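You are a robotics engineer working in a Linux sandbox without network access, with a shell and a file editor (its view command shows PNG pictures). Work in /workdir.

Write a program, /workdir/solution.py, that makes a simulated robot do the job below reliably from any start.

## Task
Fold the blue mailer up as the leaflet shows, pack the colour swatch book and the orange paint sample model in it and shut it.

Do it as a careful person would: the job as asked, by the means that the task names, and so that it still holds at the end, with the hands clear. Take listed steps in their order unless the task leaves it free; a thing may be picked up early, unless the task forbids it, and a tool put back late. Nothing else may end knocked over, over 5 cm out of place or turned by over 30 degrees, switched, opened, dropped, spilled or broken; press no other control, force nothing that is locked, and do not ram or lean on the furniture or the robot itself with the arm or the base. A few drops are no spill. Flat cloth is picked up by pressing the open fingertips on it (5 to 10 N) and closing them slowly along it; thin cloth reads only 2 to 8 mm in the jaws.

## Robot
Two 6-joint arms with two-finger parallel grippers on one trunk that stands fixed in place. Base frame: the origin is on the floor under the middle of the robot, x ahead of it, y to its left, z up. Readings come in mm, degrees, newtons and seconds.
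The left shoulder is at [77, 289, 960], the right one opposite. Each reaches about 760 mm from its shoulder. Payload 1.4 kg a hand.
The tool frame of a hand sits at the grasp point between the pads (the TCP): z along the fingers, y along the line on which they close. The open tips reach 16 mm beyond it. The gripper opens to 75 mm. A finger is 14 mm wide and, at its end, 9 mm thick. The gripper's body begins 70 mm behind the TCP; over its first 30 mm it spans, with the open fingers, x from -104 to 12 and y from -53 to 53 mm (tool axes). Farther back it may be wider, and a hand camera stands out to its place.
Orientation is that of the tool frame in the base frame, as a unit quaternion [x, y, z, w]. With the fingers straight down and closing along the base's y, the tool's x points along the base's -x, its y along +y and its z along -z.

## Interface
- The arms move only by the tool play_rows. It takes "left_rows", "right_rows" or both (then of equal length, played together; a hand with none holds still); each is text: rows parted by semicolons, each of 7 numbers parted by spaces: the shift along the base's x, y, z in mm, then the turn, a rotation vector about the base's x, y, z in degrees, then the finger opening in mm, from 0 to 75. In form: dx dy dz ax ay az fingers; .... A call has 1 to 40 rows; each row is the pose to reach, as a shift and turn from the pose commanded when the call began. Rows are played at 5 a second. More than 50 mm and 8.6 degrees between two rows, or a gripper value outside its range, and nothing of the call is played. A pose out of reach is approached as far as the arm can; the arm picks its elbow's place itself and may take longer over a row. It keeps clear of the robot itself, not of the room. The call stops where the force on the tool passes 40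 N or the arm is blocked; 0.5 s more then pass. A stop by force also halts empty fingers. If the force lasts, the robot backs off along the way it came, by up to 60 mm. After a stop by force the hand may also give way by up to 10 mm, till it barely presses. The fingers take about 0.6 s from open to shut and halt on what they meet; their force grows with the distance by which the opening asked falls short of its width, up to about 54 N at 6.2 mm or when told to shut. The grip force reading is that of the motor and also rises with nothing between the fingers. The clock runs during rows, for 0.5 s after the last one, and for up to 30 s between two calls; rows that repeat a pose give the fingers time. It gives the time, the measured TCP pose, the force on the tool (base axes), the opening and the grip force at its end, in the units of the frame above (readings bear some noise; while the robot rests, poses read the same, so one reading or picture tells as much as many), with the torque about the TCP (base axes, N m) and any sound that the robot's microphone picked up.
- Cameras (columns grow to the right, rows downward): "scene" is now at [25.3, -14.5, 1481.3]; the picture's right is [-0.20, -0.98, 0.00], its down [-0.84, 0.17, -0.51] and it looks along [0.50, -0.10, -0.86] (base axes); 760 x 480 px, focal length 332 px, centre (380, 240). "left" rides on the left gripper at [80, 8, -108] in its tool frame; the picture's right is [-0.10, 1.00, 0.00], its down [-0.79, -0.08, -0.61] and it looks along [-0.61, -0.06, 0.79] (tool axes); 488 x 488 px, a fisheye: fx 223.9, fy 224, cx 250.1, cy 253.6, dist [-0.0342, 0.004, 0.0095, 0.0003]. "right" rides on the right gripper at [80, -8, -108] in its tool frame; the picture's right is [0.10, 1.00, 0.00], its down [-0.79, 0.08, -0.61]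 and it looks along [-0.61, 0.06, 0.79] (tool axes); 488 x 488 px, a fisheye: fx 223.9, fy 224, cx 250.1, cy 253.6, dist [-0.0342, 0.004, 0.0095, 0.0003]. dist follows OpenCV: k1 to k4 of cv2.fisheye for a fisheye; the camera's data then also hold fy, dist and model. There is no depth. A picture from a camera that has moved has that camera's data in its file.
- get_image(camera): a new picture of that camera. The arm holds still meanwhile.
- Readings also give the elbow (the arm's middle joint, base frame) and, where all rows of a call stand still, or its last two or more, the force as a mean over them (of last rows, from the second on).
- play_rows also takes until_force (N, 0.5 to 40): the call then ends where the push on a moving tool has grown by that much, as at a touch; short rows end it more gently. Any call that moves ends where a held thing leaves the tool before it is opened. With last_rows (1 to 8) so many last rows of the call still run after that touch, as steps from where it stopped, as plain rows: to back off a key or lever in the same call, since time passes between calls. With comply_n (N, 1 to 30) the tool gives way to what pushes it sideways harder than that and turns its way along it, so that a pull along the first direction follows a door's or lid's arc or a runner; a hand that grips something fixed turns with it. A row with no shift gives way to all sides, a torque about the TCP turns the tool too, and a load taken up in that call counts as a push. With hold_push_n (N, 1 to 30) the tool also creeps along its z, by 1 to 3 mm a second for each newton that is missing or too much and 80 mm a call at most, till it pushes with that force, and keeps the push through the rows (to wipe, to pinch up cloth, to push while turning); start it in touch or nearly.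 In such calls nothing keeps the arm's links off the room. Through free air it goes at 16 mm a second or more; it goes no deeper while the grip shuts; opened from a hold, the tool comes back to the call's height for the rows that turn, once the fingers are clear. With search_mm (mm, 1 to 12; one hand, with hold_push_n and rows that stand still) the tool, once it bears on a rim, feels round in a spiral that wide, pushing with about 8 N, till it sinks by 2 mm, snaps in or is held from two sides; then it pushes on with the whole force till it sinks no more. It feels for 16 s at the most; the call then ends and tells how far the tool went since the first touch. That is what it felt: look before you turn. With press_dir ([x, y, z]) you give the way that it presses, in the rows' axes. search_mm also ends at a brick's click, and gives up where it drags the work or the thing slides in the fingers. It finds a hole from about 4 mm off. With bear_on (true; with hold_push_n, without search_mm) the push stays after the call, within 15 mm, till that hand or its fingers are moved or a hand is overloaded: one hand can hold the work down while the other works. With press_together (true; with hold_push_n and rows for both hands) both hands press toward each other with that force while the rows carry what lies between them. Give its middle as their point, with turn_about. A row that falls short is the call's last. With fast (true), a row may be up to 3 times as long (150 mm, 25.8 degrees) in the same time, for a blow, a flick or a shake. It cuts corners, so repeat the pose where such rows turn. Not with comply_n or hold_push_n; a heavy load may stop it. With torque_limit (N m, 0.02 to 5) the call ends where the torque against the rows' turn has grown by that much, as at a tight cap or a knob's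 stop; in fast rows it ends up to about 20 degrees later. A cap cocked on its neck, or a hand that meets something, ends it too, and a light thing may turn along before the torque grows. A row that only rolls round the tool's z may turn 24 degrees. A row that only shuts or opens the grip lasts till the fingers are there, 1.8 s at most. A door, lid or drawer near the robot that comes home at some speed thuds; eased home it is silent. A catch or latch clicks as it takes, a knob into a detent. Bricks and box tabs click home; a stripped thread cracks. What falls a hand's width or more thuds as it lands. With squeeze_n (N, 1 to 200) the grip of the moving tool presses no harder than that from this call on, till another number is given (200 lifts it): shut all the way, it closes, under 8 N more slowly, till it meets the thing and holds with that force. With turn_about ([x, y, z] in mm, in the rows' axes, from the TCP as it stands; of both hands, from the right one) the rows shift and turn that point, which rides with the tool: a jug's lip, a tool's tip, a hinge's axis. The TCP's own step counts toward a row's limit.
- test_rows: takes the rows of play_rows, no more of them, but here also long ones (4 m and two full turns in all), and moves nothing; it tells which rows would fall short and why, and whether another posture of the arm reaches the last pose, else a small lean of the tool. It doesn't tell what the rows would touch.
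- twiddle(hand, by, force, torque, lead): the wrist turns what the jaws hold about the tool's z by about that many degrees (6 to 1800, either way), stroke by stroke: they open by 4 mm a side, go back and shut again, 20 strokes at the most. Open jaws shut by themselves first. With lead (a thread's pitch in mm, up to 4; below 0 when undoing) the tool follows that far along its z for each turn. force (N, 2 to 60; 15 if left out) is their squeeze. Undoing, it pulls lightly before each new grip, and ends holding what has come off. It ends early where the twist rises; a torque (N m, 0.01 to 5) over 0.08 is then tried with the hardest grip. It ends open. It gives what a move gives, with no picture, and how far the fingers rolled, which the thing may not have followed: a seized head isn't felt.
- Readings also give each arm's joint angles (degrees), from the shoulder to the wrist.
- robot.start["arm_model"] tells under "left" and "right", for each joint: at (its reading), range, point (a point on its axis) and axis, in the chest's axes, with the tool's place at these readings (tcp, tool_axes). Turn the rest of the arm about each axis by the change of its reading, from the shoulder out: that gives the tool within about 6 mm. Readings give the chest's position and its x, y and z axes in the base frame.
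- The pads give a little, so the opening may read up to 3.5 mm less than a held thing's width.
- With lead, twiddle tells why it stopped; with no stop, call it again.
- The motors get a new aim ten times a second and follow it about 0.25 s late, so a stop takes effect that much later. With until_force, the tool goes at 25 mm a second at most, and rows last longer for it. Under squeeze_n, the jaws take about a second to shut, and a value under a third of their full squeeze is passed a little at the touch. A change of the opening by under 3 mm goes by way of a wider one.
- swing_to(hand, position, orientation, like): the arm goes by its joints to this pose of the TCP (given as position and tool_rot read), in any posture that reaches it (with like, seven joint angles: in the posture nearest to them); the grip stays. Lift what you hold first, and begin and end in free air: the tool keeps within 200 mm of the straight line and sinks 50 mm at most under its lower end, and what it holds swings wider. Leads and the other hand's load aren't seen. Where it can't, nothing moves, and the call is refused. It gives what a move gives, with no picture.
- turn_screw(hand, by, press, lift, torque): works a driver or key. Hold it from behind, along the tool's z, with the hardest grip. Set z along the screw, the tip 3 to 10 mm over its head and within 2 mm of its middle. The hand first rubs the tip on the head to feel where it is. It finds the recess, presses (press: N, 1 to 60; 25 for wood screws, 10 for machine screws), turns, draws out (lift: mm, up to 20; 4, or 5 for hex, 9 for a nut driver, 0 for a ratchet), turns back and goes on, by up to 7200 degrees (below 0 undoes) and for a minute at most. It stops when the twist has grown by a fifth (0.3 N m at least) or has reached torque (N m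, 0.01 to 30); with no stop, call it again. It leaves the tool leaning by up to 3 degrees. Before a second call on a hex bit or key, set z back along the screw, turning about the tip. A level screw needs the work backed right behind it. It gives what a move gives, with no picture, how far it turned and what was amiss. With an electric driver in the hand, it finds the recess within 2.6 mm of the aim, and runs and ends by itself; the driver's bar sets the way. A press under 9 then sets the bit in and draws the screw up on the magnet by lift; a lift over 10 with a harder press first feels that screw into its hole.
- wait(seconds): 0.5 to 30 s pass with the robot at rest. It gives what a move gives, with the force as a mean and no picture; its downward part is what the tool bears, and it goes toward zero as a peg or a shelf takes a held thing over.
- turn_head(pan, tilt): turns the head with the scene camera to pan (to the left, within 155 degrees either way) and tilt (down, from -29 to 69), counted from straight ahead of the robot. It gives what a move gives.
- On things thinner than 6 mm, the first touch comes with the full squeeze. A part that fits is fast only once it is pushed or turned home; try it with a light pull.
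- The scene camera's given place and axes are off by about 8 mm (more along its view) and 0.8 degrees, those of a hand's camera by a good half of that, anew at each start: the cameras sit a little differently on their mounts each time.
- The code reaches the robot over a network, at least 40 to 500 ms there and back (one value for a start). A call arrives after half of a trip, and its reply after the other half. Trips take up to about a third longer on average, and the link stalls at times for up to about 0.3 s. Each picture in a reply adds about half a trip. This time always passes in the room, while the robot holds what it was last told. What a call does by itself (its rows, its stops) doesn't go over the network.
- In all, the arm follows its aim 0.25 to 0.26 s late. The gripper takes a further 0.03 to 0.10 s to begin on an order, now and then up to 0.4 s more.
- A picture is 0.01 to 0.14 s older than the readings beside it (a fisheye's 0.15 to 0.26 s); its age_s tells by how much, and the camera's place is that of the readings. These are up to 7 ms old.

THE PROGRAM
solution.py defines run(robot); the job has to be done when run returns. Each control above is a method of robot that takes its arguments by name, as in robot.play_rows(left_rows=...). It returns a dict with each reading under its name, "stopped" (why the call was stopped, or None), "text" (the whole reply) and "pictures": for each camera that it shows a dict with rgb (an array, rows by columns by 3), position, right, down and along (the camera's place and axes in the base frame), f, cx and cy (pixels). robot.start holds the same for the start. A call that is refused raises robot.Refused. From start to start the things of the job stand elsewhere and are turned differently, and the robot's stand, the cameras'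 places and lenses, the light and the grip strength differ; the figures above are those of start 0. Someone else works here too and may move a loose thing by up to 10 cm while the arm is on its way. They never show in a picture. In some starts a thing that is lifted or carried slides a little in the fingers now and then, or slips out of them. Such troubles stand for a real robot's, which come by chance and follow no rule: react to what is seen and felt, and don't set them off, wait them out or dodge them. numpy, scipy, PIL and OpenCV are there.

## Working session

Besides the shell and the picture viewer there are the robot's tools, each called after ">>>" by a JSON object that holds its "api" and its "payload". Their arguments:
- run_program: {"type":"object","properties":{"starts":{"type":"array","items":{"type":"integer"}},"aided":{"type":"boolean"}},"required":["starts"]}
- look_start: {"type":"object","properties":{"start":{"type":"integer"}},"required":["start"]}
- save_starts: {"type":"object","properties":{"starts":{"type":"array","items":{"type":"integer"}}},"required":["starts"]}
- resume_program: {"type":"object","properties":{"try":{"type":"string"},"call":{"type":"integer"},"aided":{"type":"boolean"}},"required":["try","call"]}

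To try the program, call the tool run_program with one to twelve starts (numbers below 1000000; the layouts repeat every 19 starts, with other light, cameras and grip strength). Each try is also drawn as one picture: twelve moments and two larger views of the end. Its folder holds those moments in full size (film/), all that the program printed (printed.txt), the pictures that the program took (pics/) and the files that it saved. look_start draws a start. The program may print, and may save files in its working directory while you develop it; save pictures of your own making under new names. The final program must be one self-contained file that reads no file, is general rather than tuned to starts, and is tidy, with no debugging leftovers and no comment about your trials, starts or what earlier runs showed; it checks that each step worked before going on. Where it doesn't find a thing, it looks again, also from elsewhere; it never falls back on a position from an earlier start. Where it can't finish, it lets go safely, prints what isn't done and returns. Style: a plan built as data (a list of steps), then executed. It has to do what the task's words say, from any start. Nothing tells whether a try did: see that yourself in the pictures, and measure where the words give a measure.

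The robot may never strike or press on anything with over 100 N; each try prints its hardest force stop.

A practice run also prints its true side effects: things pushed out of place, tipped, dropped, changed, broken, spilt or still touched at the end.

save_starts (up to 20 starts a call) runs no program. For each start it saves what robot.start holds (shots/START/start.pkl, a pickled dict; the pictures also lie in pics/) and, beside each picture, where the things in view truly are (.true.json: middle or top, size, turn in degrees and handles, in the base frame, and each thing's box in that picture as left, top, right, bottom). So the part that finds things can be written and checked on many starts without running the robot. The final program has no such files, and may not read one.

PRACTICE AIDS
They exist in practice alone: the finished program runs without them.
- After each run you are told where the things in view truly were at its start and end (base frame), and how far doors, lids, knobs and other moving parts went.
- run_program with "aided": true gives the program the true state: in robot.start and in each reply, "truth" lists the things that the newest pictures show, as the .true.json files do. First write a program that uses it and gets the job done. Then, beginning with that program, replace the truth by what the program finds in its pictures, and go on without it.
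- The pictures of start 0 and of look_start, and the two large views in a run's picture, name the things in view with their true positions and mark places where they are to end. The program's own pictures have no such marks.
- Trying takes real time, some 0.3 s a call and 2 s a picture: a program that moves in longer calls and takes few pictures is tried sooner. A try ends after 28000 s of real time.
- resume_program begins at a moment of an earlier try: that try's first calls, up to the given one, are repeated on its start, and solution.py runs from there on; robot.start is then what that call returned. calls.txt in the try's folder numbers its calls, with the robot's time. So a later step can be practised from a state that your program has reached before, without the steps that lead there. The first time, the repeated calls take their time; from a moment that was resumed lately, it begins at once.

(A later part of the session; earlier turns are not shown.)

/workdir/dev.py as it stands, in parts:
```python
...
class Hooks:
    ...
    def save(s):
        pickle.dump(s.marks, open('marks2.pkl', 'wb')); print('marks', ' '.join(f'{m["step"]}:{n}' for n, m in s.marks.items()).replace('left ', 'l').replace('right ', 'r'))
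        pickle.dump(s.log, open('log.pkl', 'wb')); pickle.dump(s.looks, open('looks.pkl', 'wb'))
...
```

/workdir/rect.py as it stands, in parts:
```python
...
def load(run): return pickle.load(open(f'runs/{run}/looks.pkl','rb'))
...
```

```bash
cd /workdir && cat eye.py; cat lg seq.py near.py
```

```text
from geo import *

# ---------------------------------------------------------------- pictures


class View:
    """A picture with its lens. A camera is a frame with x to the right, y down and z along the view."""

    def __init__(self, name, picture):
        self.name = name
        self.given = frame(np.c_[picture['right'], picture['down'], picture['along']], picture['position'])
        self.focal, self.centre = vec(picture['f'], picture.get('fy', picture['f'])), vec(picture['cx'], picture['cy'])
        self.dist = picture.get('dist')
        rgb = picture['rgb'].astype(np.float32)
        light = rgb.sum(2)
        table = (light > np.percentile(light, 70)) & (abs(rgb[..., 2] - rgb[..., 0]) < .1 * light)
        self.rgb = rgb / np.median(rgb[table] if table.sum() > 1000 else rgb[light > np.percentile(light, 70)], 0)
        self.light, self.blue = self.rgb.mean(2), self.rgb[..., 2] - self.rgb[..., 0]

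    def project(self, camera, points):
        local = out_of(camera, points)
        if self.dist is None:
            return self.centre + self.focal * local[..., :2] / np.maximum(local[..., 2:], 1)
        radius = np.hypot(local[..., 0], local[..., 1]) + 1e-9
        angle = np.arctan2(radius, local[..., 2])
        return self.centre + self.focal * local[..., :2] * (angle * self.stretch(angle) / radius)[..., None]

    def stretch(self, angle):
        return np.polyval([*self.dist[::-1], 1], angle ** 2)

    def rays(self, camera, pixels):
        flat = (pixels - self.centre) / self.focal
        if self.dist is None:
            return unit(np.c_[flat, np.ones(len(flat))]) @ camera[:3, :3].T
        angle = bent = np.linalg.norm(flat, axis=1)
        for _ in range(8):
            angle = bent / self.stretch(np.minimum(angle, 1.4))
        return np.c_[unit(flat) * np.sin(angle)[:, None], np.cos(angle)] @ camera[:3, :3].T

    def on_plane(self, camera, pixels, height):
        rays = self.rays(camera, pixels)
        return camera[:3, 3] + rays * ((height - camera[2, 3]) / np.minimum(rays[:, 2], -1e-3))[:, None]

    def holds(self, pixels, border=4):
        return ((pixels > border) & (pixels < vec(*self.light.shape[::-1]) - 1 - border)).all(-1)


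def sample(image, pixels):
    return map_coordinates(image, [pixels[..., 1], pixels[..., 0]], order=1)


def nudged(camera, change):
    return camera @ frame(spin(change[3:]), change[:3])


def peak_offset(before, peak, after):
    return np.clip(.5 * (before - after) / np.minimum(before - 2 * peak + after, -1e-6), -.5, .5)


def find_mount(view, nominal, gap):
    """Where a hand's camera truly sits on its gripper, from the outline of the fingers in its picture."""
    points, directions = [], []
    for side in (1, -1):
        corners = vec((-44.9, 0, -56), (-6.6, 0, 0), (6.9, 0, 0), (6.9, 2.52, 0), (6.9, 7.28, -27.2), (6.9, 20.2, -58.3))
        corners = (corners + gap / 2 * Y) * (1, side, 1)
        for a, b, count in zip(corners, corners[1:], (14, 3, 1, 10, 12)):
            points += [a + (b - a) * share for share in (np.arange(count) + .7) / (count + .4)]
            directions += [side * unit(b - a)] * count
    points, directions, change = np.array(points), np.array(directions), np.zeros(6)
    for reach in (16, 10, 5, 3, 2):
        pixels = view.project(nudged(nominal, change), points)
        along = view.project(nudged(nominal, change), points + .3 * directions) - pixels
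        normal = unit(np.c_[along[:, 1], -along[:, 0]])
        offsets = np.arange(-reach - 2, reach + 2.01, .5)
        light = sample(view.light, pixels[:, None] + offsets[:, None] * normal[:, None]) + .04
        dark = np.median(sample(view.light, pixels - 3 * normal)) + .04
        rise = light[:, 6:-2] + light[:, 5:-3] - light[:, 3:-5] - light[:, 2:-6]
        rise *= (light[:, :-8] < 1.7 * dark) & (light[:, 8:] > 1.35 * light[:, :-8])
        rows, best = np.arange(len(points)), rise[:, 1:-1].argmax(1) + 1
        found = rise[rows, best] > .4 * dark
        shift = offsets[4:-4][best] + .5 * peak_offset(*(rise[rows, best + k] for k in (-1, 0, 1)))
        edge = pixels + normal * shift[:, None]

        def misfit(x):
            return np.r_[2 * ((view.project(nudged(nominal, x), points) - edge) * normal).sum(1)[found],
                         x[:3] / 4, x[3:] / .46]

        change = least_squares(misfit, change, loss='soft_l1', f_scale=max(1, reach / 4)).x
    return change, (abs(misfit(change)[:-6]) < 1.5).sum() / len(points)


# ---------------------------------------------------------------- the mailer's edges in a picture

def rim_table():
    """Points along the outlines: panel, place, outward normal and the panel across a crease (or -1)."""
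    rows = []
    for index, panel in enumerate(PANELS.values()):
        a, b = panel.outline, np.roll(panel.outline, -1, 0)
        sense = np.sign(np.sum(a[:, 0] * b[:, 1] - a[:, 1] * b[:, 0]))
        for start, edge in zip(a, b - a):
            length = np.linalg.norm(edge)
            normal = sense * vec(edge[1], -edge[0]) / length
            for run in np.linspace(3, length - 3, int(length / 4)) if length > 8 else ():
                point = start + edge * run / length
                across = [k for k, other in enumerate(PANELS.values())
                          if k != index and inside((point + normal)[None], other.outline)[0]]
                rows.append([index, *point, *normal, (across + [-1])[0]])
    return np.array(rows)


def carried_by(name):
    return [] if name == 'base' else carried_by(PANELS[name].parent) + [name]


RIM = rim_table()
MOVES_WITH = np.array([[crease in carried_by(name) for crease in CREASES] for name in PANELS])


def ray_hits(origin, rays, frames):
    """The distance along each ray to each panel."""
    hits = []
    for matrix, panel in zip(frames, PANELS.values()):
        start, local = out_of(matrix, origin), rays @ matrix[:3, :3]
        run = -start[2] / np.where(abs(local[:, 2]) < 1e-9, 1e-9, local[:, 2])
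        hits.append(np.where((run > 0) & inside(start[:2] + local[:, :2] * run[:, None], panel.outline), run, np.inf))
    return np.array(hits)


class Edges(NamedTuple):
    panel: np.ndarray
    point: np.ndarray
    outward: np.ndarray
    along: np.ndarray
    plain: np.ndarray  # whether something other than blue card lies beyond the edge


def visible_edges(camera, frames):
    panel, across, eye = RIM[:, 0].astype(int), RIM[:, 5].astype(int), camera[:3, 3]
    matrix = frames[panel]
    normal, outward = matrix[:, :3, 2], np.einsum('nij,nj->ni', matrix[:, :3, :2], RIM[:, 3:5])
    point = np.einsum('nij,nj->ni', matrix[:, :3, :2], RIM[:, 1:3]) + matrix[:, :3, 3]
    sight = unit(eye - point)
    facing = (sight * normal).sum(1)
    point = point + CARD / 2 * normal * np.sign(facing)[:, None]
    bent = (frames[across][:, :3, 2] * normal).sum(1) < .9
    shown = np.flatnonzero((abs(facing) > .12) & ((across < 0) | bent) & (sight @ camera[:3, 2] < -.3))

    def behind(targets):
        hits = ray_hits(eye, unit(targets - eye), frames)
        hits[panel[shown], np.arange(len(shown))] = np.inf
        return hits.min(0) - np.linalg.norm(point[shown] - eye, axis=1)

    shown = shown[behind(point[shown] - 2 * outward[shown]) > -3]
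    depth = behind(point[shown] + 3 * outward[shown] / np.maximum(abs(facing[shown]), .4)[:, None])
    cut = (across[shown] < 0) & ((sight * outward).sum(1)[shown] > .25)
    keep = depth > np.where(across[shown] < 0, 8, -6)
    plain, shown = (np.isinf(depth) | cut)[keep], shown[keep]
    return Edges(panel[shown], point[shown], outward[shown], np.cross(normal, outward)[shown], plain)


def trace_edges(view, camera, edges, reach):
    """Looks across each edge: its normal in the picture, how far off it is, whether it's found or at least in view."""
    pixels = view.project(camera, edges.point)
    along = unit(view.project(camera, edges.point + .5 * edges.along) - pixels)
    normal = np.c_[along[:, 1], -along[:, 0]]
    normal *= np.sign((normal * (view.project(camera, edges.point + .5 * edges.outward) - pixels)).sum(1))[:, None]
    offsets = np.arange(-reach - 3, reach + 3.01, .5)
    grid = pixels[:, None, None] + offsets[:, None, None] * normal[:, None, None] + \
        vec(-2, 0, 2)[:, None] * along[:, None, None]
    blue, light = sample(view.blue, grid).mean(2), sample(view.light, grid).mean(2)
    card = blue > .3 * (light + .05)
    dark = (blue < .2 * (light + .05)) & (light < .33)
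    fall = (blue[:, 4:-8] + blue[:, 5:-7] - blue[:, 7:-5] - blue[:, 8:-4]) / 2
    fall /= np.maximum(blue[:, 2:-10], blue[:, 10:-2]) + .04
    fall = np.where(edges.plain[:, None], fall * ~dark[:, 12:], 2.5 * abs(fall) * (card[:, 12:] & card[:, 8:-4]))
    fall *= card[:, :-12] & card[:, 2:-10]
    offsets, rows, last = offsets[6:-6], np.arange(len(pixels)), fall.shape[1] - 2
    best = np.clip((np.minimum(fall, .6) + .1 * fall - .15 * abs(offsets) / reach).argmax(1), 1, last)
    for _ in range(3):
        best = np.clip(best - 1 + np.argmax([fall[rows, best + k] for k in (-1, 0, 1)], 0), 1, last)
    before, peak, after = (fall[rows, best + k] for k in (-1, 0, 1))
    middle = dark.shape[1] // 2
    in_view = view.holds(pixels) & ~dark[:, middle - 6:middle + 7].any(1)
    found = (peak > .22) & (peak >= before) & (peak >= after)
    return normal, offsets[best] + .5 * peak_offset(before, peak, after), found, in_view


# ---------------------------------------------------------------- what is believed

class Belief:
    """A Kalman filter over the mailer's place and creases and the errors of the scene camera and the arms."""
    PLACE, HEIGHT, SCENE = [0, 1, 3], 2, np.arange(21, 27)
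    CREASE = {name: 4 + k for k, name in enumerate(CREASES)}
    JOINTS = {LEFT: np.arange(27, 33), RIGHT: np.arange(33, 39)}
    POSTURE = {LEFT: np.arange(39, 45), RIGHT: np.arange(45, 51)}  # the part that holds near one posture only
    POSTURE_SPREAD = vec(.35, .35, .4, .5, .45, .45)

    def __init__(self, table_height):
        self.mean, self.cov, self.mount, self.nominal = np.zeros(51), np.eye(51), {}, {}
        self.assume(self.HEIGHT, table_height + CARD / 2, 1)
        self.assume(self.SCENE, 0, vec(6, 6, 10, .8, .8, .8))
        for hand in HANDS:
            self.assume(self.JOINTS[hand], 0, vec(1, 1.5, 1.5, 2.5, 2.5, 2.5))
            self.assume(self.POSTURE[hand], 0, self.POSTURE_SPREAD)

    def assume(self, index, value, spread):
        self.mean[index] = value
        self.cov[index, :] = 0
        self.cov[:, index] = 0
        self.cov[index, index] = np.square(spread)

    def doubt(self, index, spread):
        self.cov[index, index] += np.square(spread)

    def observe(self, rows, misses, spread):
        gain = self.cov @ rows.T @ np.linalg.inv(rows @ self.cov @ rows.T + spread ** 2 * np.eye(len(rows)))
        self.mean, self.cov = self.mean + gain @ misses, self.cov - gain @ rows @ self.cov

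    @property
    def place(self):
        return self.mean[self.PLACE]

    @property
    def pose(self):
        return frame(spin(Z * self.mean[3]), self.mean[:3])

    @property
    def angles(self):
        return dict(zip(CREASES, self.mean[4:21]))

    def frames(self):
        return {name: self.pose @ matrix for name, matrix in panel_frames(self.angles).items()}

    def offsets(self, hand):
        return self.mean[self.JOINTS[hand]] + self.mean[self.POSTURE[hand]]

    def camera(self, view):
        """The true frame of a picture's camera, and its shift and turn for a change of each belief."""
        motion = np.zeros((6, len(self.mean)))
        if view.name not in HANDS:
            camera = nudged(view.given, self.mean[self.SCENE])
            motion[:, self.SCENE] = np.kron(np.eye(2), camera[:3, :3])
            return camera, motion
        hand, read = view.name, view.given @ np.linalg.inv(self.nominal[view.name])
        q = solve_joints(hand, read[:3, 3], read[:3, :3])[0] + self.offsets(hand)
        motion[:, self.JOINTS[hand]] = motion[:, self.POSTURE[hand]] = jacobian(hand, q, self.mount[hand][:3, 3])
        tip, axes = hand_pose(hand, q)
        return frame(axes, tip) @ self.mount[hand], motion

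    def measure(self, view, reach):
        """The visible edges, how they shift in the picture with each belief, and what the picture shows of them."""
        (camera, motion), frames = self.camera(view), self.frames()
        edges = visible_edges(camera, np.array(list(frames.values())))
        normal, miss, found, in_view = trace_edges(view, camera, edges, reach)
        pixels = view.project(camera, edges.point)
        slope = np.stack([((view.project(camera, edges.point + .1 * v) - pixels) * normal).sum(1) * 10
                          for v in np.eye(3)], 1)
        rows = -np.c_[slope, np.cross(edges.point - camera[:3, 3], slope) * RAD] @ motion
        rows[:, :3], rows[:, 3] = slope, np.cross(edges.point - self.mean[:3], slope)[:, 2] * RAD
        for k, name in enumerate(CREASES):
            axis = frames[name][:3, :3] @ np.cross(PANELS[name].outward, Z)
            lever = edges.point - into(frames[name], PANELS[name].crease)
            rows[:, 4 + k] = np.cross(lever, slope) @ axis * RAD * MOVES_WITH[edges.panel, k]
        return edges, rows, miss, found, in_view

    def fit(self, view, reaches=(24, 16, 10, 6, 4, 3, 2.5)):
        """Takes in a picture. Gives the share of the plain edges in view that lie where they are now believed to."""
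        if view.name in HANDS:
            self.assume(self.POSTURE[view.name], 0, self.POSTURE_SPREAD)
        prior, information = self.mean.copy(), np.linalg.inv(self.cov)
        for reach in reaches:
            edges, rows, miss, found, in_view = self.measure(view, reach if view.name in HANDS else .6 * reach + .5)
            change = np.zeros(len(prior))
            for scale in reach / vec(1, 2, 3, 4, 4):
                weight = found * np.where(edges.plain, 1, .4) / (1 + ((miss - rows @ change) / scale) ** 2)
                weight /= max(1.5, reach / 2) ** 2
                total = information + rows.T * weight @ rows
                change = np.linalg.solve(total, rows.T * weight @ miss + information @ (prior - self.mean))
            self.mean = self.mean + change
        self.cov = np.linalg.inv(total)
        telling = in_view & edges.plain
        return (found & telling & (abs(miss) < 1.5)).sum() / max(telling.sum(), 20)
#!/bin/bash
# lg RUN [starts] [from-pattern] : logs of a run
R=$1; S=${2:-*}; P=${3:-.}
for s in ${S//,/ }; do for r in /workdir/runs/${R}_start$s; do echo "# $(basename $r)"; cut -c1-170 $r/log.txt | sed 's/  */ /g; s/ err\[-\?[01] -\?[01] y-\?[01]\]//; s/-0\b/0/g' | awk -v p="$P" 'f||$0~p{f=1;print}' ; done; done; date +%H:%M
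"""seq.py RUN a b hand names...: per call pose, force, angles"""
from near import *
run,a,b,h=sys.argv[1],int(sys.argv[2]),int(sys.argv[3]),sys.argv[4]; inv={v:k for k,v in SHORT.items()}
L=pickle.load(open(f'runs/{run}/log.pkl','rb'))
for n in range(a,b+1):
    c,k,r=L[n-1]
    if 'left_position' not in r: print(n,c); continue
    pose,ang,hands=state(run,n); q,g=hands[h]; fr={k:pose@v for k,v in panel_frames(ang).items()}; res=[]
    for p,(pts,rad) in parts(h,q,g).items():
        for name,M in fr.items():
            d=polygon_distance(out_of(M,pts),PANELS[name].outline).min()-rad
            if d<float(os.environ.get('D',4)): res.append(f'{p}-{SHORT.get(name,name)}')
    o=OTHER[h]; from scipy.spatial import cKDTree
    hh=cKDTree(np.concatenate([v[0] for v in parts(o,*hands[o]).values()])).query(np.concatenate([v[0] for v in parts(h,q,g).values()]))[0].min()
    print(n,(list(k) or ' ')[0][0],f'[{ints(out_of(pose,hand_pose(h,q)[0]))}] op{g:.0f} F[{ints(pose[:3,:3].T@r[h+"_force"])}] hh{hh:.0f}',' '.join(f'{x}={ang[inv[x]]:.0f}' for x in sys.argv[5:]),*res,r.get('heard',''))
"""near.py RUN call... : what each hand is close to, with the true state"""
import pickle,sys
from rect import *
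def state(run,n,_c={}):
    if run not in _c: _c[run]=(pickle.load(open(f'runs/{run}/log.pkl','rb')),load(run))
    L,K=_c[run]; T={}
    for c,k,r in L[:n]:
        for t in r.get('truth') or []: T[t['name'].replace('blue mailer ','')]=t
        if 'left_position' in r: rd=r
    hands={}
    for h in HANDS:
        ks=[l for l in K if l['n']<=n and l['cam']==h]; off=np.zeros(6)
        if ks: b=belief(ks[-1]); b.fit(View(h,ks[-1]['pic'])); off=b.offsets(h)
        R=Rotation.from_quat(rd[h+'_tool_rot']).as_matrix(); q=solve_joints(h,rd[h+'_position']+16*R[:,2],R)[0]+off
        hands[h]=(q,rd[h+'_opening'])
    m=T['blue mailer']; return place_frame(vec(*m['centre'][:2],m['yaw']),m['centre'][2]),{k:T[v]['now'] for k,v in TRUE.items() if v in T},hands
def parts(h,q,gap):
    tip,ax=hand_pose(h,q); F=frame(ax,tip); f=finger_points(max(gap,0)); lk=arm_links(h,q)
    P={'tip':f[f[:,2]>-12],'finger':f[(f[:,2]<=-12)&(f[:,2]>-57)],'root':f[f[:,2]<=-57],'body':lattice([(-104,12),(-53,53),(-86,-116)],8),'motor':lattice([(-80,-8),(-36,36),(-140,-220)],10),'cam':lattice([(30,104),(-22,22),(-116,-150)],8)}
    out={k:(into(F,v),0) for k,v in P.items()}
    out['fore']=(np.linspace(lk[1],lk[2],20),40); out['wrist']=(np.linspace(lk[2],lk[3],6),40); return out
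if __name__=='__main__':
  for n in map(int,sys.argv[2:]):
    pose,ang,hands=state(sys.argv[1],n); fr={k:pose@v for k,v in panel_frames(ang).items()}
    print(n,' '.join(f'{SHORT[k]}={v:.0f}' for k,v in ang.items() if abs(v)>2))
    for h,(q,g) in hands.items():
        res=[]
        for p,(pts,r) in parts(h,q,g).items():
            for name,M in fr.items():
                d=polygon_distance(out_of(M,pts),PANELS[name].outline)-r
                if d.min()<float(os.environ.get('D',9)): res.append(f'{p}-{SHORT.get(name,name)} {d.min():.0f}')
        print('  ',h,out_of(pose,hand_pose(h,q)[0]),res)
```

```bash
cd /workdir && set -f; ./lg 037 29 '== model' | cut -c1-170; ./lg 037 61 'RIGHT SIDE' | cut -c1-220; ./lg 037 24 'RIGHT SIDE' | cut -c1-220
```

```text
# 037_start29
330 == model | col[-2 -7 10 y0 t0] ora[-1 -8 27 y0 t0]
334 pinch l[-36 62 150] F[0 0 1] op2 | 
351 wing held r[42 30 120] F[2 -1 0] op0 | lid=2 rw=155
356 == right wing | rw=92
365 pinch r[37 59 151] F[2 -3 0] op2 | 
381 wing held l[-44 31 121] F[-2 -1 1] op0 | lw=149
386 == left wing | lw=88
394 pinch r[27 64 190] F[0 0 1] op2 | lid=-1
396 flap held r[25 31 170] F[2 -1 6] op2 err[-6 6 y1] | lid=7 fl=76
400 look scene 0.29 
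400 == flap | lid=1 fl=43
405 fold 42 r[-2 56 195] F[-2 1 2] op47 | fl=48
406 fold 54 r[-2 52 188] F[-1 -1 2] op52 | lid=4 fl=57
407 fold 66 r[-2 48 181] F[-1 1 2] op55 | fl=65
408 fold 78 r[-2 46 176] F[-1 0 3] op55 | fl=71
409 fold 90 r[-2 42 170] F[0 1 4] op50 | fl=79
410 fold 102 r[-2 40 163] F[1 0 4] op44 | fl=91
411 fold 114 r[-4 39 155] F[3 -1 4] op37 | fl=106
412 fold 126 r[-6 40 150] F[3 -2 4] op33 | fl=114
414 flap over r[-9 36 149] F[1 -1 4] op33 | 
415 arc 11 r[-8 34 146] F[-2 0 3] op38 | fl=118
416 arc 19 r[-2 26 134] F[-2 1 4] op40 | lid=9 fl=126
417 arc 27 r[0 16 129] F[4 0 3] op41 err[2 -3 y0] | B=90
418 arc 34 r[-1 7 122] F[-3 1 5] op47 err[1 -5 y0] | 
419 arc 42 r[-1 0 113] F[0 2 2] op45 err[1 -20 y0] | lid=4 fl=130
420 arc 50 r[-1 -5 108] F[1 2 4] op44 err[0 -21 y0] | lid=10
421 arc 58 r[-1 -11 100] F[1 2 5] op45 err[0 -23 y0] | lid=19
422 arc 66 r[-2 -15 91] F[2 1 6] op45 err[0 -23 y0] | lid=27
424 down 77 r[-8 -45 88] F[4 1 6] op75 err[1 -44 y6] | lid=22 fl=84
425 down 83 r[-9 -46 87] F[3 1 11] op75 err[1 -44 y6] | 
426 down 90 r[-10 -46 86] F[8 -1 15] op75 err[0 -44 y7] | 
427 shut r[-9 -45 86] F[1 -1 14] op75 err[0 -44 y7] | 
429 off r[1 -45 136] F[0 0 0] op75 err[5 -50 y4] | lid=10 fl=76
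433 TUCK | F=83 B=91 lid=7 fl=71 lfe=90 lbe=89 lo=90 lt=83 li=96 lw=88 rfe=89 rbe=90 ro=90 rt=83 ri=96 rw=92
437 fold 70 l[1 24 170] F[-1 0 2] op59 | fl=78
438 fold 81 l[1 22 162] F[0 0 1] op55 | lid=10 fl=88
439 fold 93 l[1 21 155] F[-2 3 1] op51 | fl=97
440 fold 104 l[1 19 148] F[0 -1 2] op45 err[0 2 y-1] | lid=13 fl=106
441 fold 115 l[1 19 142] F[-1 -2 3] op38 err[-1 3 y-1] | fl=114
442 fold 126 l[1 20 136] F[2 -1 2] op34 err[0 3 y-2] | fl=124
444 look left 0.44 [ 1.2 -1.3 0.5]
444 flap over l[2 16 135] F[0 -2 2] op34 | 
445 arc 16 l[1 13 133] F[-1 2 3] op40 | 
446 arc 23 l[1 9 128] F[1 1 2] op43 | lid=19 fl=121
447 arc 30 l[1 3 121] F[-2 4 3] op46 err[-1 -2 y0] | lid=22 fl=124
448 arc 37 l[1 -5 113] F[1 0 4] op44 err[-2 -6 y-2] | lid=30 lw=93
449 arc 45 l[0 -10 107] F[0 4 3] op44 err[-2 -6 y-2] | lid=36 fl=127
450 arc 52 l[0 -16 97] F[1 -1 5] op44 err[-1 -7 y-2] | lid=45
451 arc 59 l[0 -19 91] F[0 0 6] op44 err[-1 -7 y-3] | lid=49
452 arc 66 l[1 -19 91] F[-1 -3 16] op48 err[-1 -7 y-3] | 
454 down 77 l[-2 -29 89] F[-1 2 9] op75 err[-2 -6 y-3] | lid=42 fl=85 lw=88
455 down 83 l[-1 -32 87] F[-2 1 16] op75 err[-2 -6 y-3] | 
456 down 90 l[0 -34 81] F[-4 -2 22] op75 err[-1 -5 y-3] | lid=44
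457 shut l[-1 -28 85] F[-3 -4 18] op75 err[-1 -5 y-3] | 
459 off l[3 -47 141] F[-1 0 -1] op75 err[3 -32 y3] | lid=24 fl=76
463 TUCK | F=83 B=91 lid=24 fl=76 lfe=90 lbe=89 lo=90 lt=83 li=96 lw=88 rfe=89 rbe=90 ro=90 rt=83 ri=96 rw=92
FAILED Trouble('gave up tuck') ['whole:29']
463 END | F=83 B=91 lid=24 fl=76 lfe=90 lbe=89 lo=90 lt=83 li=96 lw=88 rfe=89 rbe=90 ro=90 rt=83 ri=96 rw=92 col[-3 -4 10 y-1 t0] ora[-3 -3 27 y0 t0]
t 821.3 {}
marks front:6 back:47 set back:77 lback ear:88 lfront ear:111 lraise:140 lside:159 rback ear:197 rfront ear:227 rraise:248 rside:267 book:294 model:314 rwing:331 lwing:35
19:10
# 037_start61
295 RIGHT SIDE | F=86 B=88 lid=5 lfe=89 lbe=89 lo=90 lt=84 li=95 rfe=89 rbe=89 ro=90 rt=82 ri=97
301 look right 0.00 [0.2 1. 4. ]
306 picked r[461 48 93] F[0 -1 -2] op35 | lid=1
309 SOUND heard: thud
312 SET r[1 -6 12] F[0 0 0] op35 err[-65 105 y100] z-688 t90 | F=86 B=88 lfe=89 lbe=89 lo=90 lt=84 li=95 rfe=89 rbe=89 ro=90 rt=82 ri=97 col[-121 -52 8 y-100 t7] ora[-11
313 SOUND heard: thud
TROUBLE book the right arm fell short in row 2 (row 2: the arm would meet the robot's body; short by 8. ['pack:405', 'park:220']
320 look scene 0.00 
320 AFTER z-688 t90 | F=86 B=88 lfe=89 lbe=89 lo=90 lt=84 li=95 rfe=89 rbe=89 ro=90 rt=82 ri=97
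TROUBLE book there is no place at which the hands reach the work ['pack:384', 'settle:85']
322 look scene 0.00 
322 AFTER z-688 t90 | F=86 B=88 lfe=89 lbe=89 lo=90 lt=84 li=95 rfe=89 rbe=89 ro=90 rt=82 ri=97
FAILED Trouble('gave up book') ['whole:29']
322 END z-688 t90 | F=86 B=88 lfe=89 lbe=89 lo=90 lt=84 li=95 rfe=89 rbe=89 ro=90 rt=82 ri=97 col[-117 -50 -733 y-98 t0] ora[-11 -586 12 y163 t0]
t 544.4 {}
marks front:6 back:47 set back:78 lback ear:89 lfront ear:112 lraise:141 lside:160 rback ear:196 rfront ear:226 rraise:247 rside:266 book:296
19:10
# 037_start24
296 RIGHT SIDE | F=89 B=88 lfe=89 lbe=89 lo=90 lt=89 li=91 rfe=85 rbe=91 ro=51 rt=55
299 pinch l[-38 55 148] F[0 0 0] op2 | 
302 upright r[209 -8 56] F[-1 0 0] op0 | lid=4
315 look right 0.70 [ 1.5 -3.3 -7.4]
315 roll 90 r[75 -14 63] F[2 -2 4] op65 | rfe=88 ro=80 rt=92 ri=13
321 roll 160 r[80 -11 27] F[0 -2 6] op23 | ro=90 rt=98 ri=62
322 closed r[85 -13 25] F[-1 0 15] op8 | rt=69 ri=111
324 SOUND heard: click
324 stroke r[85 -23 7] F[-3 5 12] op10 | rt=87 ri=93
328 RIGHT SIDE | F=88 B=89 lid=4 lfe=89 lbe=89 lo=90 lt=88 li=91 rfe=89 rbe=89 ro=90 rt=87 ri=93
334 look right 0.86 [-2.1 0.4 13.9]
339 picked r[399 40 93] F[-1 -1 -1] op35 | lid=1
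341 look right 0.87 [ 5.6 2.6 -8.7]
TROUBLE book the right arm fell short in row 3 (row 3: the arm would meet the robot's body; short by 5. ['pack:401', 'ease:162']
350 AFTER z0 t2 | F=91 B=91 lfe=89 lbe=89 lo=90 lt=88 li=91 rfe=90 rbe=90 ro=90 rt=86 ri=93
352 look right 0.87 [ 0.6 0.6 -8. ]
353 pinch r[54 46 151] F[1 -1 0] op2 err[0 2 y2] z0 t2 | 
354 STOP stopped in row 25 (right hand): the arm was blocked; the commanded pose is 
TROUBLE book stopped in row 25 (right hand): the arm was blocked; the commanded pose is now the measure ['pack:384', 'settle:89']
359 AFTER | F=91 B=91 lfe=89 lbe=89 lo=90 lt=88 li=91 rfe=90 rbe=90 ro=90 rt=86 ri=93
FAILED Trouble('gave up book') ['whole:29']
359 END | F=91 B=91 lfe=89 lbe=89 lo=90 lt=88 li=91 rfe=90 rbe=90 ro=90 rt=86 ri=93 col[119 -31 7 y-79 t0] ora[560 -86 12 y-78 t0]
t 583.6 {'settle:98 pinch:167': 4, 'pack:401': 4}
marks front:6 back:48 set back:78 lback ear:89 lfront ear:112 lraise:141 lside:160 rback ear:198 rfront ear:227 rraise:248 rside:267 book:329
19:10
```

```bash
cd /workdir && python3 seq.py 037_start61 296 313 right B lid | cut -c1-200; python3 - <<'E'
import pickle
L=pickle.load(open('runs/037_start61/log.pkl','rb'))
for n in range(296,312):
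    c,k,r=L[n-1]
    T={t['name']:t for t in r.get('truth') or []}
    m=T.get('blue mailer')
    print(n,c,r.get('right_position'),r.get('left_position'),m and (m['centre'],m['yaw']), (k.get('right_rows') or '').count(';')+1, r.get('t'))
E
ls runs/037_start61/film runs/037_start61/pics | tail -40 | tr '\n' ' '
```

```text
296 s [83 -13 86] op30 F[-0 1 -1] hh65 B=88 lid=5 
297 l [83 -10 85] op30 F[0 2 -1] hh66 B=88 lid=5 
298 l [83 -10 87] op30 F[-0 1 -0] hh123 B=88 lid=1 
299 l [83 -10 87] op30 F[-0 0 -1] hh271 B=88 lid=1 
300 r [461 52 81] op64 F[-1 -4 -0] hh632 B=88 lid=1 
301 get_image
302 r [460 53 46] op64 F[1 0 -0] hh633 B=88 lid=1 
303 r [461 51 36] op64 F[-1 -3 1] hh635 B=88 lid=1 
304 r [463 50 10] op64 F[-1 -5 2] hh639 B=88 lid=1 
305 r [464 50 9] op35 F[1 0 -0] hh640 B=88 lid=1 
306 r [461 48 93] op35 F[-0 -1 -2] hh633 B=88 lid=1 
307 r [132 76 96] op35 F[1 -2 -0] hh193 B=88 lid=-0 tip-rw finger-rw 
308 get_image
309 r [-128 -45 777] op35 F[-5 -4 -1] hh79 B=88 lid=-0 thud
310 r [-127 -45 766] op35 F[-1 -1 -0] hh83 B=88 lid=-0 
311 r [-121 -42 733] op35 F[1 1 1] hh89 B=88 lid=-0 
312 r [-121 -46 701] op35 F[0 0 0] hh101 B=88 lid=-0 
313 r [-151 -39 790] op45 F[1 3 0] hh84 B=88 lid=-0 thud
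296 wait [401.3, 62.3, 848.3] [439.1, 195.1, 900.8] ([402.0, 139.0, 741.0], -76.0) 1 499.2
297 play_rows [401.3, 62.3, 848.3] [438.3, 194.0, 901.7] ([400.0, 138.0, 742.0], -76.0) 1 501.4
298 play_rows [401.2, 62.3, 848.4] [417.9, 251.9, 965.2] ([398.0, 138.0, 741.0], -75.0) 1 503.8
299 play_rows [401.2, 62.4, 848.5] [274.3, 400.0, 945.8] ([398.0, 138.0, 741.0], -75.0) 1 509.0
300 play_rows [563.2, -286.1, 844.0] [274.2, 400.0, 945.7] ([398.0, 138.0, 741.0], -75.0) 18 513.4
301 get_image None None ([398.0, 138.0, 741.0], -75.0) 1 None
302 play_rows [563.5, -285.7, 805.0] [274.1, 400.0, 945.7] ([398.0, 138.0, 741.0], -75.0) 2 514.8
303 play_rows [562.3, -286.9, 794.7] [274.1, 400.0, 945.7] ([398.0, 138.0, 741.0], -75.0) 1 515.7
304 play_rows [562.0, -289.0, 769.7] [274.1, 400.0, 945.7] ([398.0, 138.0, 741.0], -75.0) 2 516.9
305 play_rows [562.1, -290.0, 768.7] [274.0, 400.0, 945.7] ([398.0, 138.0, 741.0], -75.0) 6 520.0
306 play_rows [559.4, -287.9, 851.5] [273.9, 400.0, 945.7] ([398.0, 138.0, 741.0], -75.0) 6 521.8
307 play_rows [355.4, 124.0, 853.9] [273.8, 400.0, 945.6] ([255.0, 238.0, 741.0], -77.0) 16 525.7
308 get_image None None ([255.0, 238.0, 741.0], -77.0) 1 None
309 play_rows [235.7, 233.8, 851.9] [273.8, 400.1, 945.6] ([343.0, 325.0, 53.0], 23.0) 5 527.8
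310 play_rows [236.8, 235.1, 840.6] [273.8, 400.0, 945.6] ([343.0, 325.0, 53.0], 23.0) 1 528.6
311 play_rows [241.1, 240.4, 807.7] [273.8, 400.0, 945.6] ([343.0, 325.0, 53.0], 23.0) 3 529.9
240_right.json 240_right.png 258_right.json 258_right.png 259_scene.json 259_scene.png 263_right.json 263_right.png 280_right.json 280_right.png 281_scene.json 281_scene.png 284_right.json 284_right.png 300_right.json 300_right.png 301_scene.json 301_scene.png 305_right.json 305_right.png 318_right.json 318_right.png 331_right.json 331_right.png 332_scene.json 332_scene.png 338_right.json 338_right.png 346_right.json 346_right.png 353_scene.json 353_scene.png 358_scene.json 358_scene.png 359_scene.json 359_scene.png 360_scene.json 360_scene.png 361_scene.json 361_scene.png 
```

```bash
cd /workdir && python3 - <<'E'
import pickle
L=pickle.load(open('runs/037_start24/log.pkl','rb'))
for n in range(329,356):
    c,k,r=L[n-1]
    T={t['name']:t for t in r.get('truth') or []}
    m=T.get('blue mailer'); b=T.get('colour swatch book')
    print(n,c,r.get('right_position'),r.get('right_joint angles'),m and (m['centre'],m['yaw']),b and b['centre'], (k.get('right_rows') or '').count(';')+1, [v for kk,v in r.items() if 'out of reach' in kk])
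E
```

```text
329 wait [389.5, 14.9, 844.1] [45.9, 32.1, 0.0, 96.0, 27.9, 104.6, 35.2] ([396.0, 96.0, 741.0], -81.0) [508.0, -290.0, 752.0] 1 []
330 play_rows [389.5, 15.0, 844.3] [45.9, 32.1, 0.0, 96.0, 27.9, 104.6, 35.2] ([396.0, 95.0, 742.0], -81.0) [508.0, -290.0, 752.0] 1 []
331 play_rows [389.6, 15.1, 844.4] [45.9, 32.1, 0.0, 96.0, 27.9, 104.6, 35.2] ([394.0, 95.0, 741.0], -80.0) [508.0, -290.0, 752.0] 1 []
332 play_rows [389.7, 15.2, 844.7] [45.9, 32.1, 0.0, 96.0, 27.9, 104.6, 35.2] ([394.0, 95.0, 741.0], -80.0) [508.0, -290.0, 752.0] 1 []
333 play_rows [501.0, -290.8, 847.3] [-3.1, 28.0, 0.0, 102.8, 22.8, 71.3, -29.6] ([394.0, 95.0, 741.0], -80.0) [508.0, -290.0, 752.0] 13 []
334 get_image None None ([394.0, 95.0, 741.0], -80.0) [508.0, -290.0, 752.0] 1 []
335 play_rows [499.2, -293.0, 797.3] [-3.0, 34.1, 0.0, 105.8, 15.1, 72.2, -29.5] ([394.0, 95.0, 741.0], -80.0) [508.0, -290.0, 752.0] 2 []
336 play_rows [500.2, -293.0, 787.1] [-3.1, 35.5, 0.0, 106.2, 13.1, 72.2, -29.5] ([394.0, 95.0, 741.0], -80.0) [508.0, -290.0, 752.0] 1 []
337 play_rows [500.7, -293.7, 762.7] [-3.0, 38.8, 0.0, 107.6, 7.9, 72.5, -29.2] ([394.0, 95.0, 741.0], -80.0) [508.0, -290.0, 752.0] 2 []
338 play_rows [501.3, -294.6, 762.5] [-3.1, 38.8, 0.0, 107.6, 7.8, 72.6, -29.0] ([394.0, 95.0, 741.0], -80.0) [509.0, -291.0, 752.0] 6 []
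339 play_rows [496.9, -294.3, 844.5] [-3.1, 28.8, 0.0, 101.6, 25.3, 72.6, -29.3] ([394.0, 95.0, 741.0], -80.0) [503.0, -291.0, 833.0] 6 []
340 play_rows [355.0, 78.1, 849.7] [48.8, 35.1, 0.0, 90.6, 29.6, 69.9, -46.4] ([261.0, 215.0, 742.0], -81.0) [358.0, 82.0, 834.0] 16 []
341 get_image None None ([261.0, 215.0, 742.0], -81.0) [358.0, 82.0, 834.0] 1 []
342 play_rows [276.3, 197.8, 853.0] [66.5, 45.8, 0.0, 72.3, 31.3, 83.0, -27.7] ([214.0, 339.0, 741.0], -90.0) [285.0, 200.0, 833.0] 5 []
343 play_rows [272.7, 199.8, 853.0] [66.9, 46.0, 0.0, 72.1, 31.4, 82.7, -27.5] ([214.0, 340.0, 741.0], -90.0) [283.0, 201.0, 833.0] 3 []
344 play_rows [271.6, 224.6, 846.6] [67.2, 47.7, 0.0, 72.7, 24.0, 80.2, -27.7] ([212.0, 363.0, 741.0], -90.0) [283.0, 227.0, 828.0] 4 ["row 3 (row 3: the arm would meet the robot's body; short by 5.0 mm and 0.0 degrees)"]
345 get_image None None ([212.0, 363.0, 741.0], -90.0) [283.0, 227.0, 828.0] 1 []
346 swing_to [279.0, 222.9, 847.2] [66.8, 47.6, 0.0, 72.9, 23.5, 81.6, -27.5] ([212.0, 363.0, 741.0], -90.0) [286.0, 227.0, 827.0] 1 []
347 play_rows [280.0, 222.6, 846.9] [66.7, 47.6, 0.0, 72.9, 23.5, 81.4, -27.6] ([214.0, 363.0, 741.0], -90.0) [291.0, 228.0, 748.0] 3 []
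348 play_rows [273.0, 184.3, 912.7] [65.6, 34.7, 0.0, 79.6, 29.7, 80.7, -28.5] ([214.0, 363.0, 741.0], -90.0) [291.0, 228.0, 748.0] 3 []
349 play_rows [273.3, -392.8, 946.0] [-25.2, 1.0, 0.0, 111.3, 67.1, 87.9, 1.3] ([215.0, 363.0, 741.0], -90.0) [291.0, 228.0, 748.0] 28 []
350 get_image None None ([215.0, 363.0, 741.0], -90.0) [291.0, 228.0, 748.0] 1 []
351 play_rows [249.0, 196.2, 928.0] [61.4, 25.5, 0.0, 120.0, -39.9, 61.6, -11.0] ([215.0, 363.0, 741.0], -90.0) [291.0, 228.0, 748.0] 28 []
352 get_image None None ([215.0, 363.0, 741.0], -90.0) [291.0, 228.0, 748.0] 1 []
353 play_rows [256.6, 295.8, 909.9] [65.8, 44.5, 0.0, 93.0, -33.2, 64.9, -7.5] ([217.0, 363.0, 741.0], -88.0) [291.0, 228.0, 748.0] 7 []
354 play_rows [385.3, 269.0, 906.7] [47.6, 67.9, 0.0, 47.0, -0.2, 25.5, -19.9] ([302.0, 320.0, 748.0], -66.0) [327.0, 198.0, 748.0] 25 []
355 get_image None None ([303.0, 320.0, 748.0], -66.0) [327.0, 198.0, 748.0] 1 []
```

```bash
cd /workdir && D=3 python3 seq.py 037_start29 443 459 left B lid fl lw rw lt li rt ri | cut -c1-220; ls runs/037_start29/film | tr '\n' ' '; ls runs/037_start29/pics | tail -16 | tr '\n' ' '; ls runs/037_start29
```

```text
443 s [0 17 136] op34 F[-0 -2 2] hh500 B=91 lid=16 fl=124 lw=88 rw=92 lt=83 li=96 rt=83 ri=96 
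444 get_image
445 l [2 14 133] op40 F[-1 2 3] hh499 B=91 lid=16 fl=122 lw=88 rw=92 lt=83 li=96 rt=83 ri=96 tip-lid 
446 l [2 9 128] op43 F[1 1 2] hh499 B=91 lid=19 fl=121 lw=88 rw=92 lt=83 li=96 rt=83 ri=96 tip-lid 
447 l [3 5 121] op46 F[-2 4 3] hh498 B=91 lid=22 fl=124 lw=89 rw=92 lt=83 li=96 rt=83 ri=96 tip-lid 
448 l [2 1 114] op44 F[1 0 4] hh499 B=91 lid=30 fl=126 lw=93 rw=92 lt=83 li=96 rt=83 ri=96 tip-lid 
449 l [2 -4 107] op44 F[-1 4 3] hh502 B=91 lid=36 fl=127 lw=93 rw=92 lt=83 li=96 rt=83 ri=96 tip-lid 
450 l [2 -9 98] op44 F[1 -1 5] hh505 B=91 lid=45 fl=127 lw=94 rw=92 lt=83 li=96 rt=83 ri=96 tip-lid tip-fl 
451 l [2 -12 92] op44 F[-0 -0 6] hh508 B=91 lid=49 fl=128 lw=95 rw=92 lt=83 li=96 rt=83 ri=96 tip-lid tip-fl 
452 l [2 -12 92] op48 F[-1 -3 16] hh510 B=91 lid=47 fl=126 lw=95 rw=92 lt=83 li=96 rt=83 ri=96 tip-lid tip-fl 
453 l [-0 -22 90] op75 F[2 1 6] hh508 B=91 lid=42 fl=86 lw=88 rw=92 lt=83 li=96 rt=83 ri=96 tip-lid finger-lid finger-fl 
454 l [1 -23 90] op75 F[-1 2 9] hh507 B=91 lid=42 fl=85 lw=88 rw=92 lt=83 li=96 rt=83 ri=96 tip-lid finger-lid finger-fl 
455 l [2 -25 87] op75 F[-2 1 16] hh510 B=91 lid=43 fl=85 lw=88 rw=92 lt=83 li=96 rt=83 ri=96 tip-lid finger-lid root-lid root-lw 
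456 l [2 -28 81] op75 F[-4 -2 22] hh511 B=91 lid=44 fl=85 lw=88 rw=92 lt=83 li=96 rt=83 ri=96 tip-lid finger-lid root-lid root-lw body-lid 
457 l [0 -22 85] op75 F[-2 -4 18] hh513 B=91 lid=44 fl=86 lw=88 rw=92 lt=83 li=96 rt=83 ri=96 tip-lid finger-lid finger-fl 
458 s [1 -22 85] op75 F[-1 -3 17] hh512 B=91 lid=44 fl=87 lw=88 rw=92 lt=83 li=96 rt=83 ri=96 tip-lid finger-lid finger-fl 
459 l [-2 -15 141] op75 F[-1 0 -1] hh506 B=91 lid=24 fl=76 lw=88 rw=92 lt=83 li=96 rt=83 ri=96 finger-fl 
00_0s.png 01_45s.png 02_98s.png 03_139s.png 04_209s.png 05_314s.png 06_443s.png 07_518s.png 08_596s.png 09_681s.png 10_805s.png 11_825s.png 455_right.json 455_right.png 473_scene.json 473_scene.png 475_scene.json 475_scene.png 477_left.json 477_left.png 486_left.json 486_left.png 504_scene.json 504_scene.png 506_scene.json 506_scene.png 507_scene.json 507_scene.png calls.txt
film
film.png
log.pkl
log.txt
looks.pkl
marks2.pkl
pics
printed.txt
solution.py
```

```bash
cd /workdir && for r in 036; do ls -d runs/${r}_*; done; set -f; ./lg 036 '*' 'tuck' | cut -c1-150 | head -90
```

```text
runs/036_start19
runs/036_start24
runs/036_start25
runs/036_start26
runs/036_start27
runs/036_start29
runs/036_start31
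runs/036_start33
runs/036_start37
runs/036_start61
# 036_startNOTES.md
# 036_start__pycache__
# 036_starta1.py
# 036_starta2.py
# 036_starta3.py
# 036_starta4.py
# 036_startact.py
# 036_startaud.py
# 036_startbox.py
# 036_startcal.pkl
# 036_startcal.py
# 036_startcal2.py
# 036_startcalchk.py
# 036_startcalchk2.py
# 036_startcl.py
# 036_startcl2.py
# 036_startdev.py
# 036_startdrive.py
# 036_startdry.py
# 036_startdump.py
# 036_startexp_A2.py
# 036_starteye.py
# 036_startfing.py
# 036_startflat.py
# 036_startfrc.py
# 036_startgeo.py
# 036_startjob.py
# 036_startlay.py
# 036_startlg
# 036_startlib.py
# 036_startmont.py
# 036_startnear.py
# 036_starto1.py
# 036_starto10.py
# 036_starto11.py
# 036_starto2.py
# 036_starto3.py
# 036_starto4.py
# 036_starto5.py
# 036_starto6.py
# 036_starto7.py
# 036_starto8.py
# 036_starto9.py
# 036_startold
# 036_startpics
# 036_startplan1.py
# 036_startrect.py
# 036_startrect2.py
# 036_startrect3.py
# 036_startruns
# 036_startseq.py
# 036_startshots
# 036_startsolution.py
# 036_startst2.py
# 036_startst3.py
# 036_startst4.py
# 036_startst5.py
# 036_startst6.py
# 036_startstart0
# 036_startt1.py
# 036_starttop.py
# 036_starttr.py
# 036_startv
# 036_startvis.py
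# 036_startw1.py
# 036_startways.py
# 036_startxp.py
# 036_startxq.py
# 036_startxr.py
# 036_startz1.py
# 036_startz2.py
19:11cut: /workdir/runs/036_startNOTES.md/log.txt: No such file or directory
cut: /workdir/runs/036_start__pycache__/log.txt: No such file or directory
cut: /workdir/runs/036_starta1.py/log.txt: No such file or directory
cut: /workdir/runs/036_starta2.py/log.txt: No such file or directory
cut: /workdir/runs/036_starta3.py/log.txt: No such file or directory
cut: /workdir/runs/036_starta4.py/log.txt: No such file or directory
cut: /workdir/runs/036_startact.py/log.txt: No such file or directory
cut: /workdir/runs/036_startaud.py/log.txt: No such file or directory
cut: /workdir/runs/036_startbox.py/log.txt: No such file or directory
cut: /workdir/runs/036_startcal.pkl/log.txt: No such file or directory
cut: /workdir/runs/036_startcal.py/log.txt: No such file or directory
cut: /workdir/runs/036_startcal2.py/log.txt: No such file or directory
cut: /workdir/runs/036_startcalchk.py/log.txt: No such file or directory
cut: /workdir/runs/036_startcalchk2.py/log.txt: No such file or directory
cut: /workdir/runs/036_startcl.py/log.txt: No such file or directory
cut: /workdir/runs/036_startcl2.py/log.txt: No such file or directory
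cut: /workdir/runs/036_startdev.py/log.txt: No such file or directory
cut: /workdir/runs/036_startdrive.py/log.txt: No such file or directory
cut: /workdir/runs/036_startdry.py/log.txt: No such file or directory
cut: /workdir/runs/036_startdump.py/log.txt: No such file or directory
cut: /workdir/runs/036_startexp_A2.py/log.txt: No such file or directory
cut: /workdir/runs/036_starteye.py/log.txt: No such file or directory
cut: /workdir/runs/036_startfing.py/log.txt: No such file or directory
cut: /workdir/runs/036_startflat.py/log.txt: No such file or directory
cut: /workdir/runs/036_startfrc.py/log.txt: No such file or directory
cut: /workdir/runs/036_startgeo.py/log.txt: No such file or directory
cut: /workdir/runs/036_startjob.py/log.txt: No such file or directory
cut: /workdir/runs/036_startlay.py/log.txt: No such file or directory
cut: /workdir/runs/036_startlg/log.txt: No such file or directory
cut: /workdir/runs/036_startlib.py/log.txt: No such file or directory
cut: /workdir/runs/036_startmont.py/log.txt: No such file or directory
cut: /workdir/runs/036_startnear.py/log.txt: No such file or directory
cut: /workdir/runs/036_starto1.py/log.txt: No such file or directory
cut: /workdir/runs/036_starto10.py/log.txt: No such file or directory
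cut: /workdir/runs/036_starto11.py/log.txt: No such file or directory
cut: /workdir/runs/036_starto2.py/log.txt: No such file or directory
cut: /workdir/runs/036_starto3.py/log.txt: No such file or directory
cut: /workdir/runs/036_starto4.py/log.txt: No such file or directory
cut: /workdir/runs/036_starto5.py/log.txt: No such file or directory
cut: /workdir/runs/036_starto6.py/log.txt: No such file or directory
cut: /workdir/runs/036_starto7.py/log.txt: No such file or directory
cut: /workdir/runs/036_starto8.py/log.txt: No such file or directory
cut: /workdir/runs/036_starto9.py/log.txt: No such file or directory
cut: /workdir/runs/036_startold/log.txt: No such file or directory
cut: /workdir/runs/036_startpics/log.txt: No such file or directory
cut: /workdir/runs/036_startplan1.py/log.txt: No such file or directory
cut: /workdir/runs/036_startrect.py/log.txt: No such file or directory
cut: /workdir/runs/036_startrect2.py/log.txt: No such file or directory
cut: /workdir/runs/036_startrect3.py/log.txt: No such file or directory
cut: /workdir/runs/036_startruns/log.txt: No such file or directory
cut: /workdir/runs/036_startseq.py/log.txt: No such file or directory
cut: /workdir/runs/036_startshots/log.txt: No such file or directory
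cut: /workdir/runs/036_startsolution.py/log.txt: No such file or directory
cut: /workdir/runs/036_startst2.py/log.txt: No such file or directory
cut: /workdir/runs/036_startst3.py/log.txt: No such file or directory
cut: /workdir/runs/036_startst4.py/log.txt: No such file or directory
cut: /workdir/runs/036_startst5.py/log.txt: No such file or directory
cut: /workdir/runs/036_startst6.py/log.txt: No such file or directory
cut: /workdir/runs/036_startstart0/log.txt: No such file or directory
cut: /workdir/runs/036_startt1.py/log.txt: No such file or directory
cut: /workdir/runs/036_starttop.py/log.txt: No such file or directory
cut: /workdir/runs/036_starttr.py/log.txt: No such file or directory
cut: /workdir/runs/036_startv/log.txt: No such file or directory
cut: /workdir/runs/036_startvis.py/log.txt: No such file or directory
cut: /workdir/runs/036_startw1.py/log.txt: No such file or directory
cut: /workdir/runs/036_startways.py/log.txt: No such file or directory
cut: /workdir/runs/036_startxp.py/log.txt: No such file or directory
cut: /workdir/runs/036_startxq.py/log.txt: No such file or directory
cut: /workdir/runs/036_startxr.py/log.txt: No such file or directory
cut: /workdir/runs/036_startz1.py/log.txt: No such file or directory
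cut: /workdir/runs/036_startz2.py/log.txt: No such file or directory
```

```bash
cd /workdir && python3 - <<'E'
from PIL import Image
import glob
d='runs/037_start29/'
fs=[d+'film/10_805s.png',d+'film/11_825s.png',d+'pics/486_left.png',d+'pics/504_scene.png']
ims=[Image.open(f).convert('RGB') for f in fs]
print([i.size for i in ims])
W=Image.new('RGB',(1500,1000))
W.paste(ims[0].resize((750,500)),(0,0)); W.paste(ims[1].resize((750,500)),(750,0)); W.paste(ims[2].resize((500,500)),(0,500)); W.paste(ims[3].crop((150,100,450,300)).resize((750,500),Image.BICUBIC),(750,500))
W.save('v/m.png')
E
grep -l "tuck" runs/036_start*/log.txt; grep -h -A14 backstop runs/036_start61/log.txt runs/036_start19/log.txt | cut -c1-150 | head -50
```

```text
[(640, 400), (640, 400), (488, 488), (760, 480)]
runs/036_start29/log.txt
runs/036_start61/log.txt
432 backstop l[15 114 1] F[0 1 13] op75 err[-0 -0 y0] | 
439 tuck 51 47 r37 r[1 -71 122] F[-0 -1 0] op0 err[0 -0 y0] | lid=58
443 tuck 48 73 r20 r[2 -55 114] F[-0 -1 1] op0 err[-0 0 y0] | lid=61
447 tuck 46 99 r20 r[2 -36 117] F[1 -1 -1] op0 err[-0 0 y0] | 
450 tuck 46 116 r20 r[2 -33 113] F[1 -2 1] op0 err[0 -0 y0] | 
451 down 55 r[1 -33 106] F[-1 1 0] op0 err[0 -0 y0] | lid=65
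452 down 59 r[3 -38 97] F[-1 2 1] op0 err[1 -1 y0] | lid=71
453 down 63 r[3 -43 89] F[1 2 1] op0 err[1 -2 y1] | lid=76
454 in r[6 -45 124] F[1 1 -1] op0 err[1 -2 y1] | lid=57
458 == tuck err[0 -0 y0] | 
464 backstop l[15 115 2] F[-0 2 12] op74 err[-0 -0 y0] | 
471 tuck 51 47 r37 r[1 -71 122] F[-2 1 1] op0 err[0 -0 y0] | 
475 tuck 48 73 r20 r[1 -56 112] F[1 -1 1] op0 err[-0 0 y0] | lid=62
479 tuck 46 99 r20 r[2 -37 117] F[1 -3 2] op0 err[-0 0 y0] | lid=59
482 tuck 46 116 r20 r[3 -34 116] F[-0 -1 0] op0 err[0 -0 y0] | 
483 down 55 r[2 -33 105] F[0 -1 3] op0 err[0 -0 y0] | lid=66
484 down 59 r[1 -38 97] F[-1 1 2] op0 err[1 -0 y0] | lid=71
485 down 63 r[2 -43 89] F[-2 2 2] op0 err[2 -2 y0] | lid=76
486 in r[5 -45 122] F[1 -0 -2] op0 err[2 -2 y0] | lid=58
490 == tuck err[0 -0 y0] | 
FAILED Trouble('gave up tuck') ['whole:28']
490 END err[0 -0 y0] | F=91 B=91 lid=58 fl=27 lfe=89 lbe=89 lo=90 lt=82 li=97 lw=91 rfe=90 rbe=90 ro=90 rt=88 ri=92 rw=91 col[0 -4 10 y-3 t0] ora[4 1 
t 814.2
marks front:6 back:48 set back:78 lback ear:89 lfront ear:112 lraise:141 lside:160 rback ear:193 rfront ear:223 rraise:250 rside:269 book:299 model:31
```

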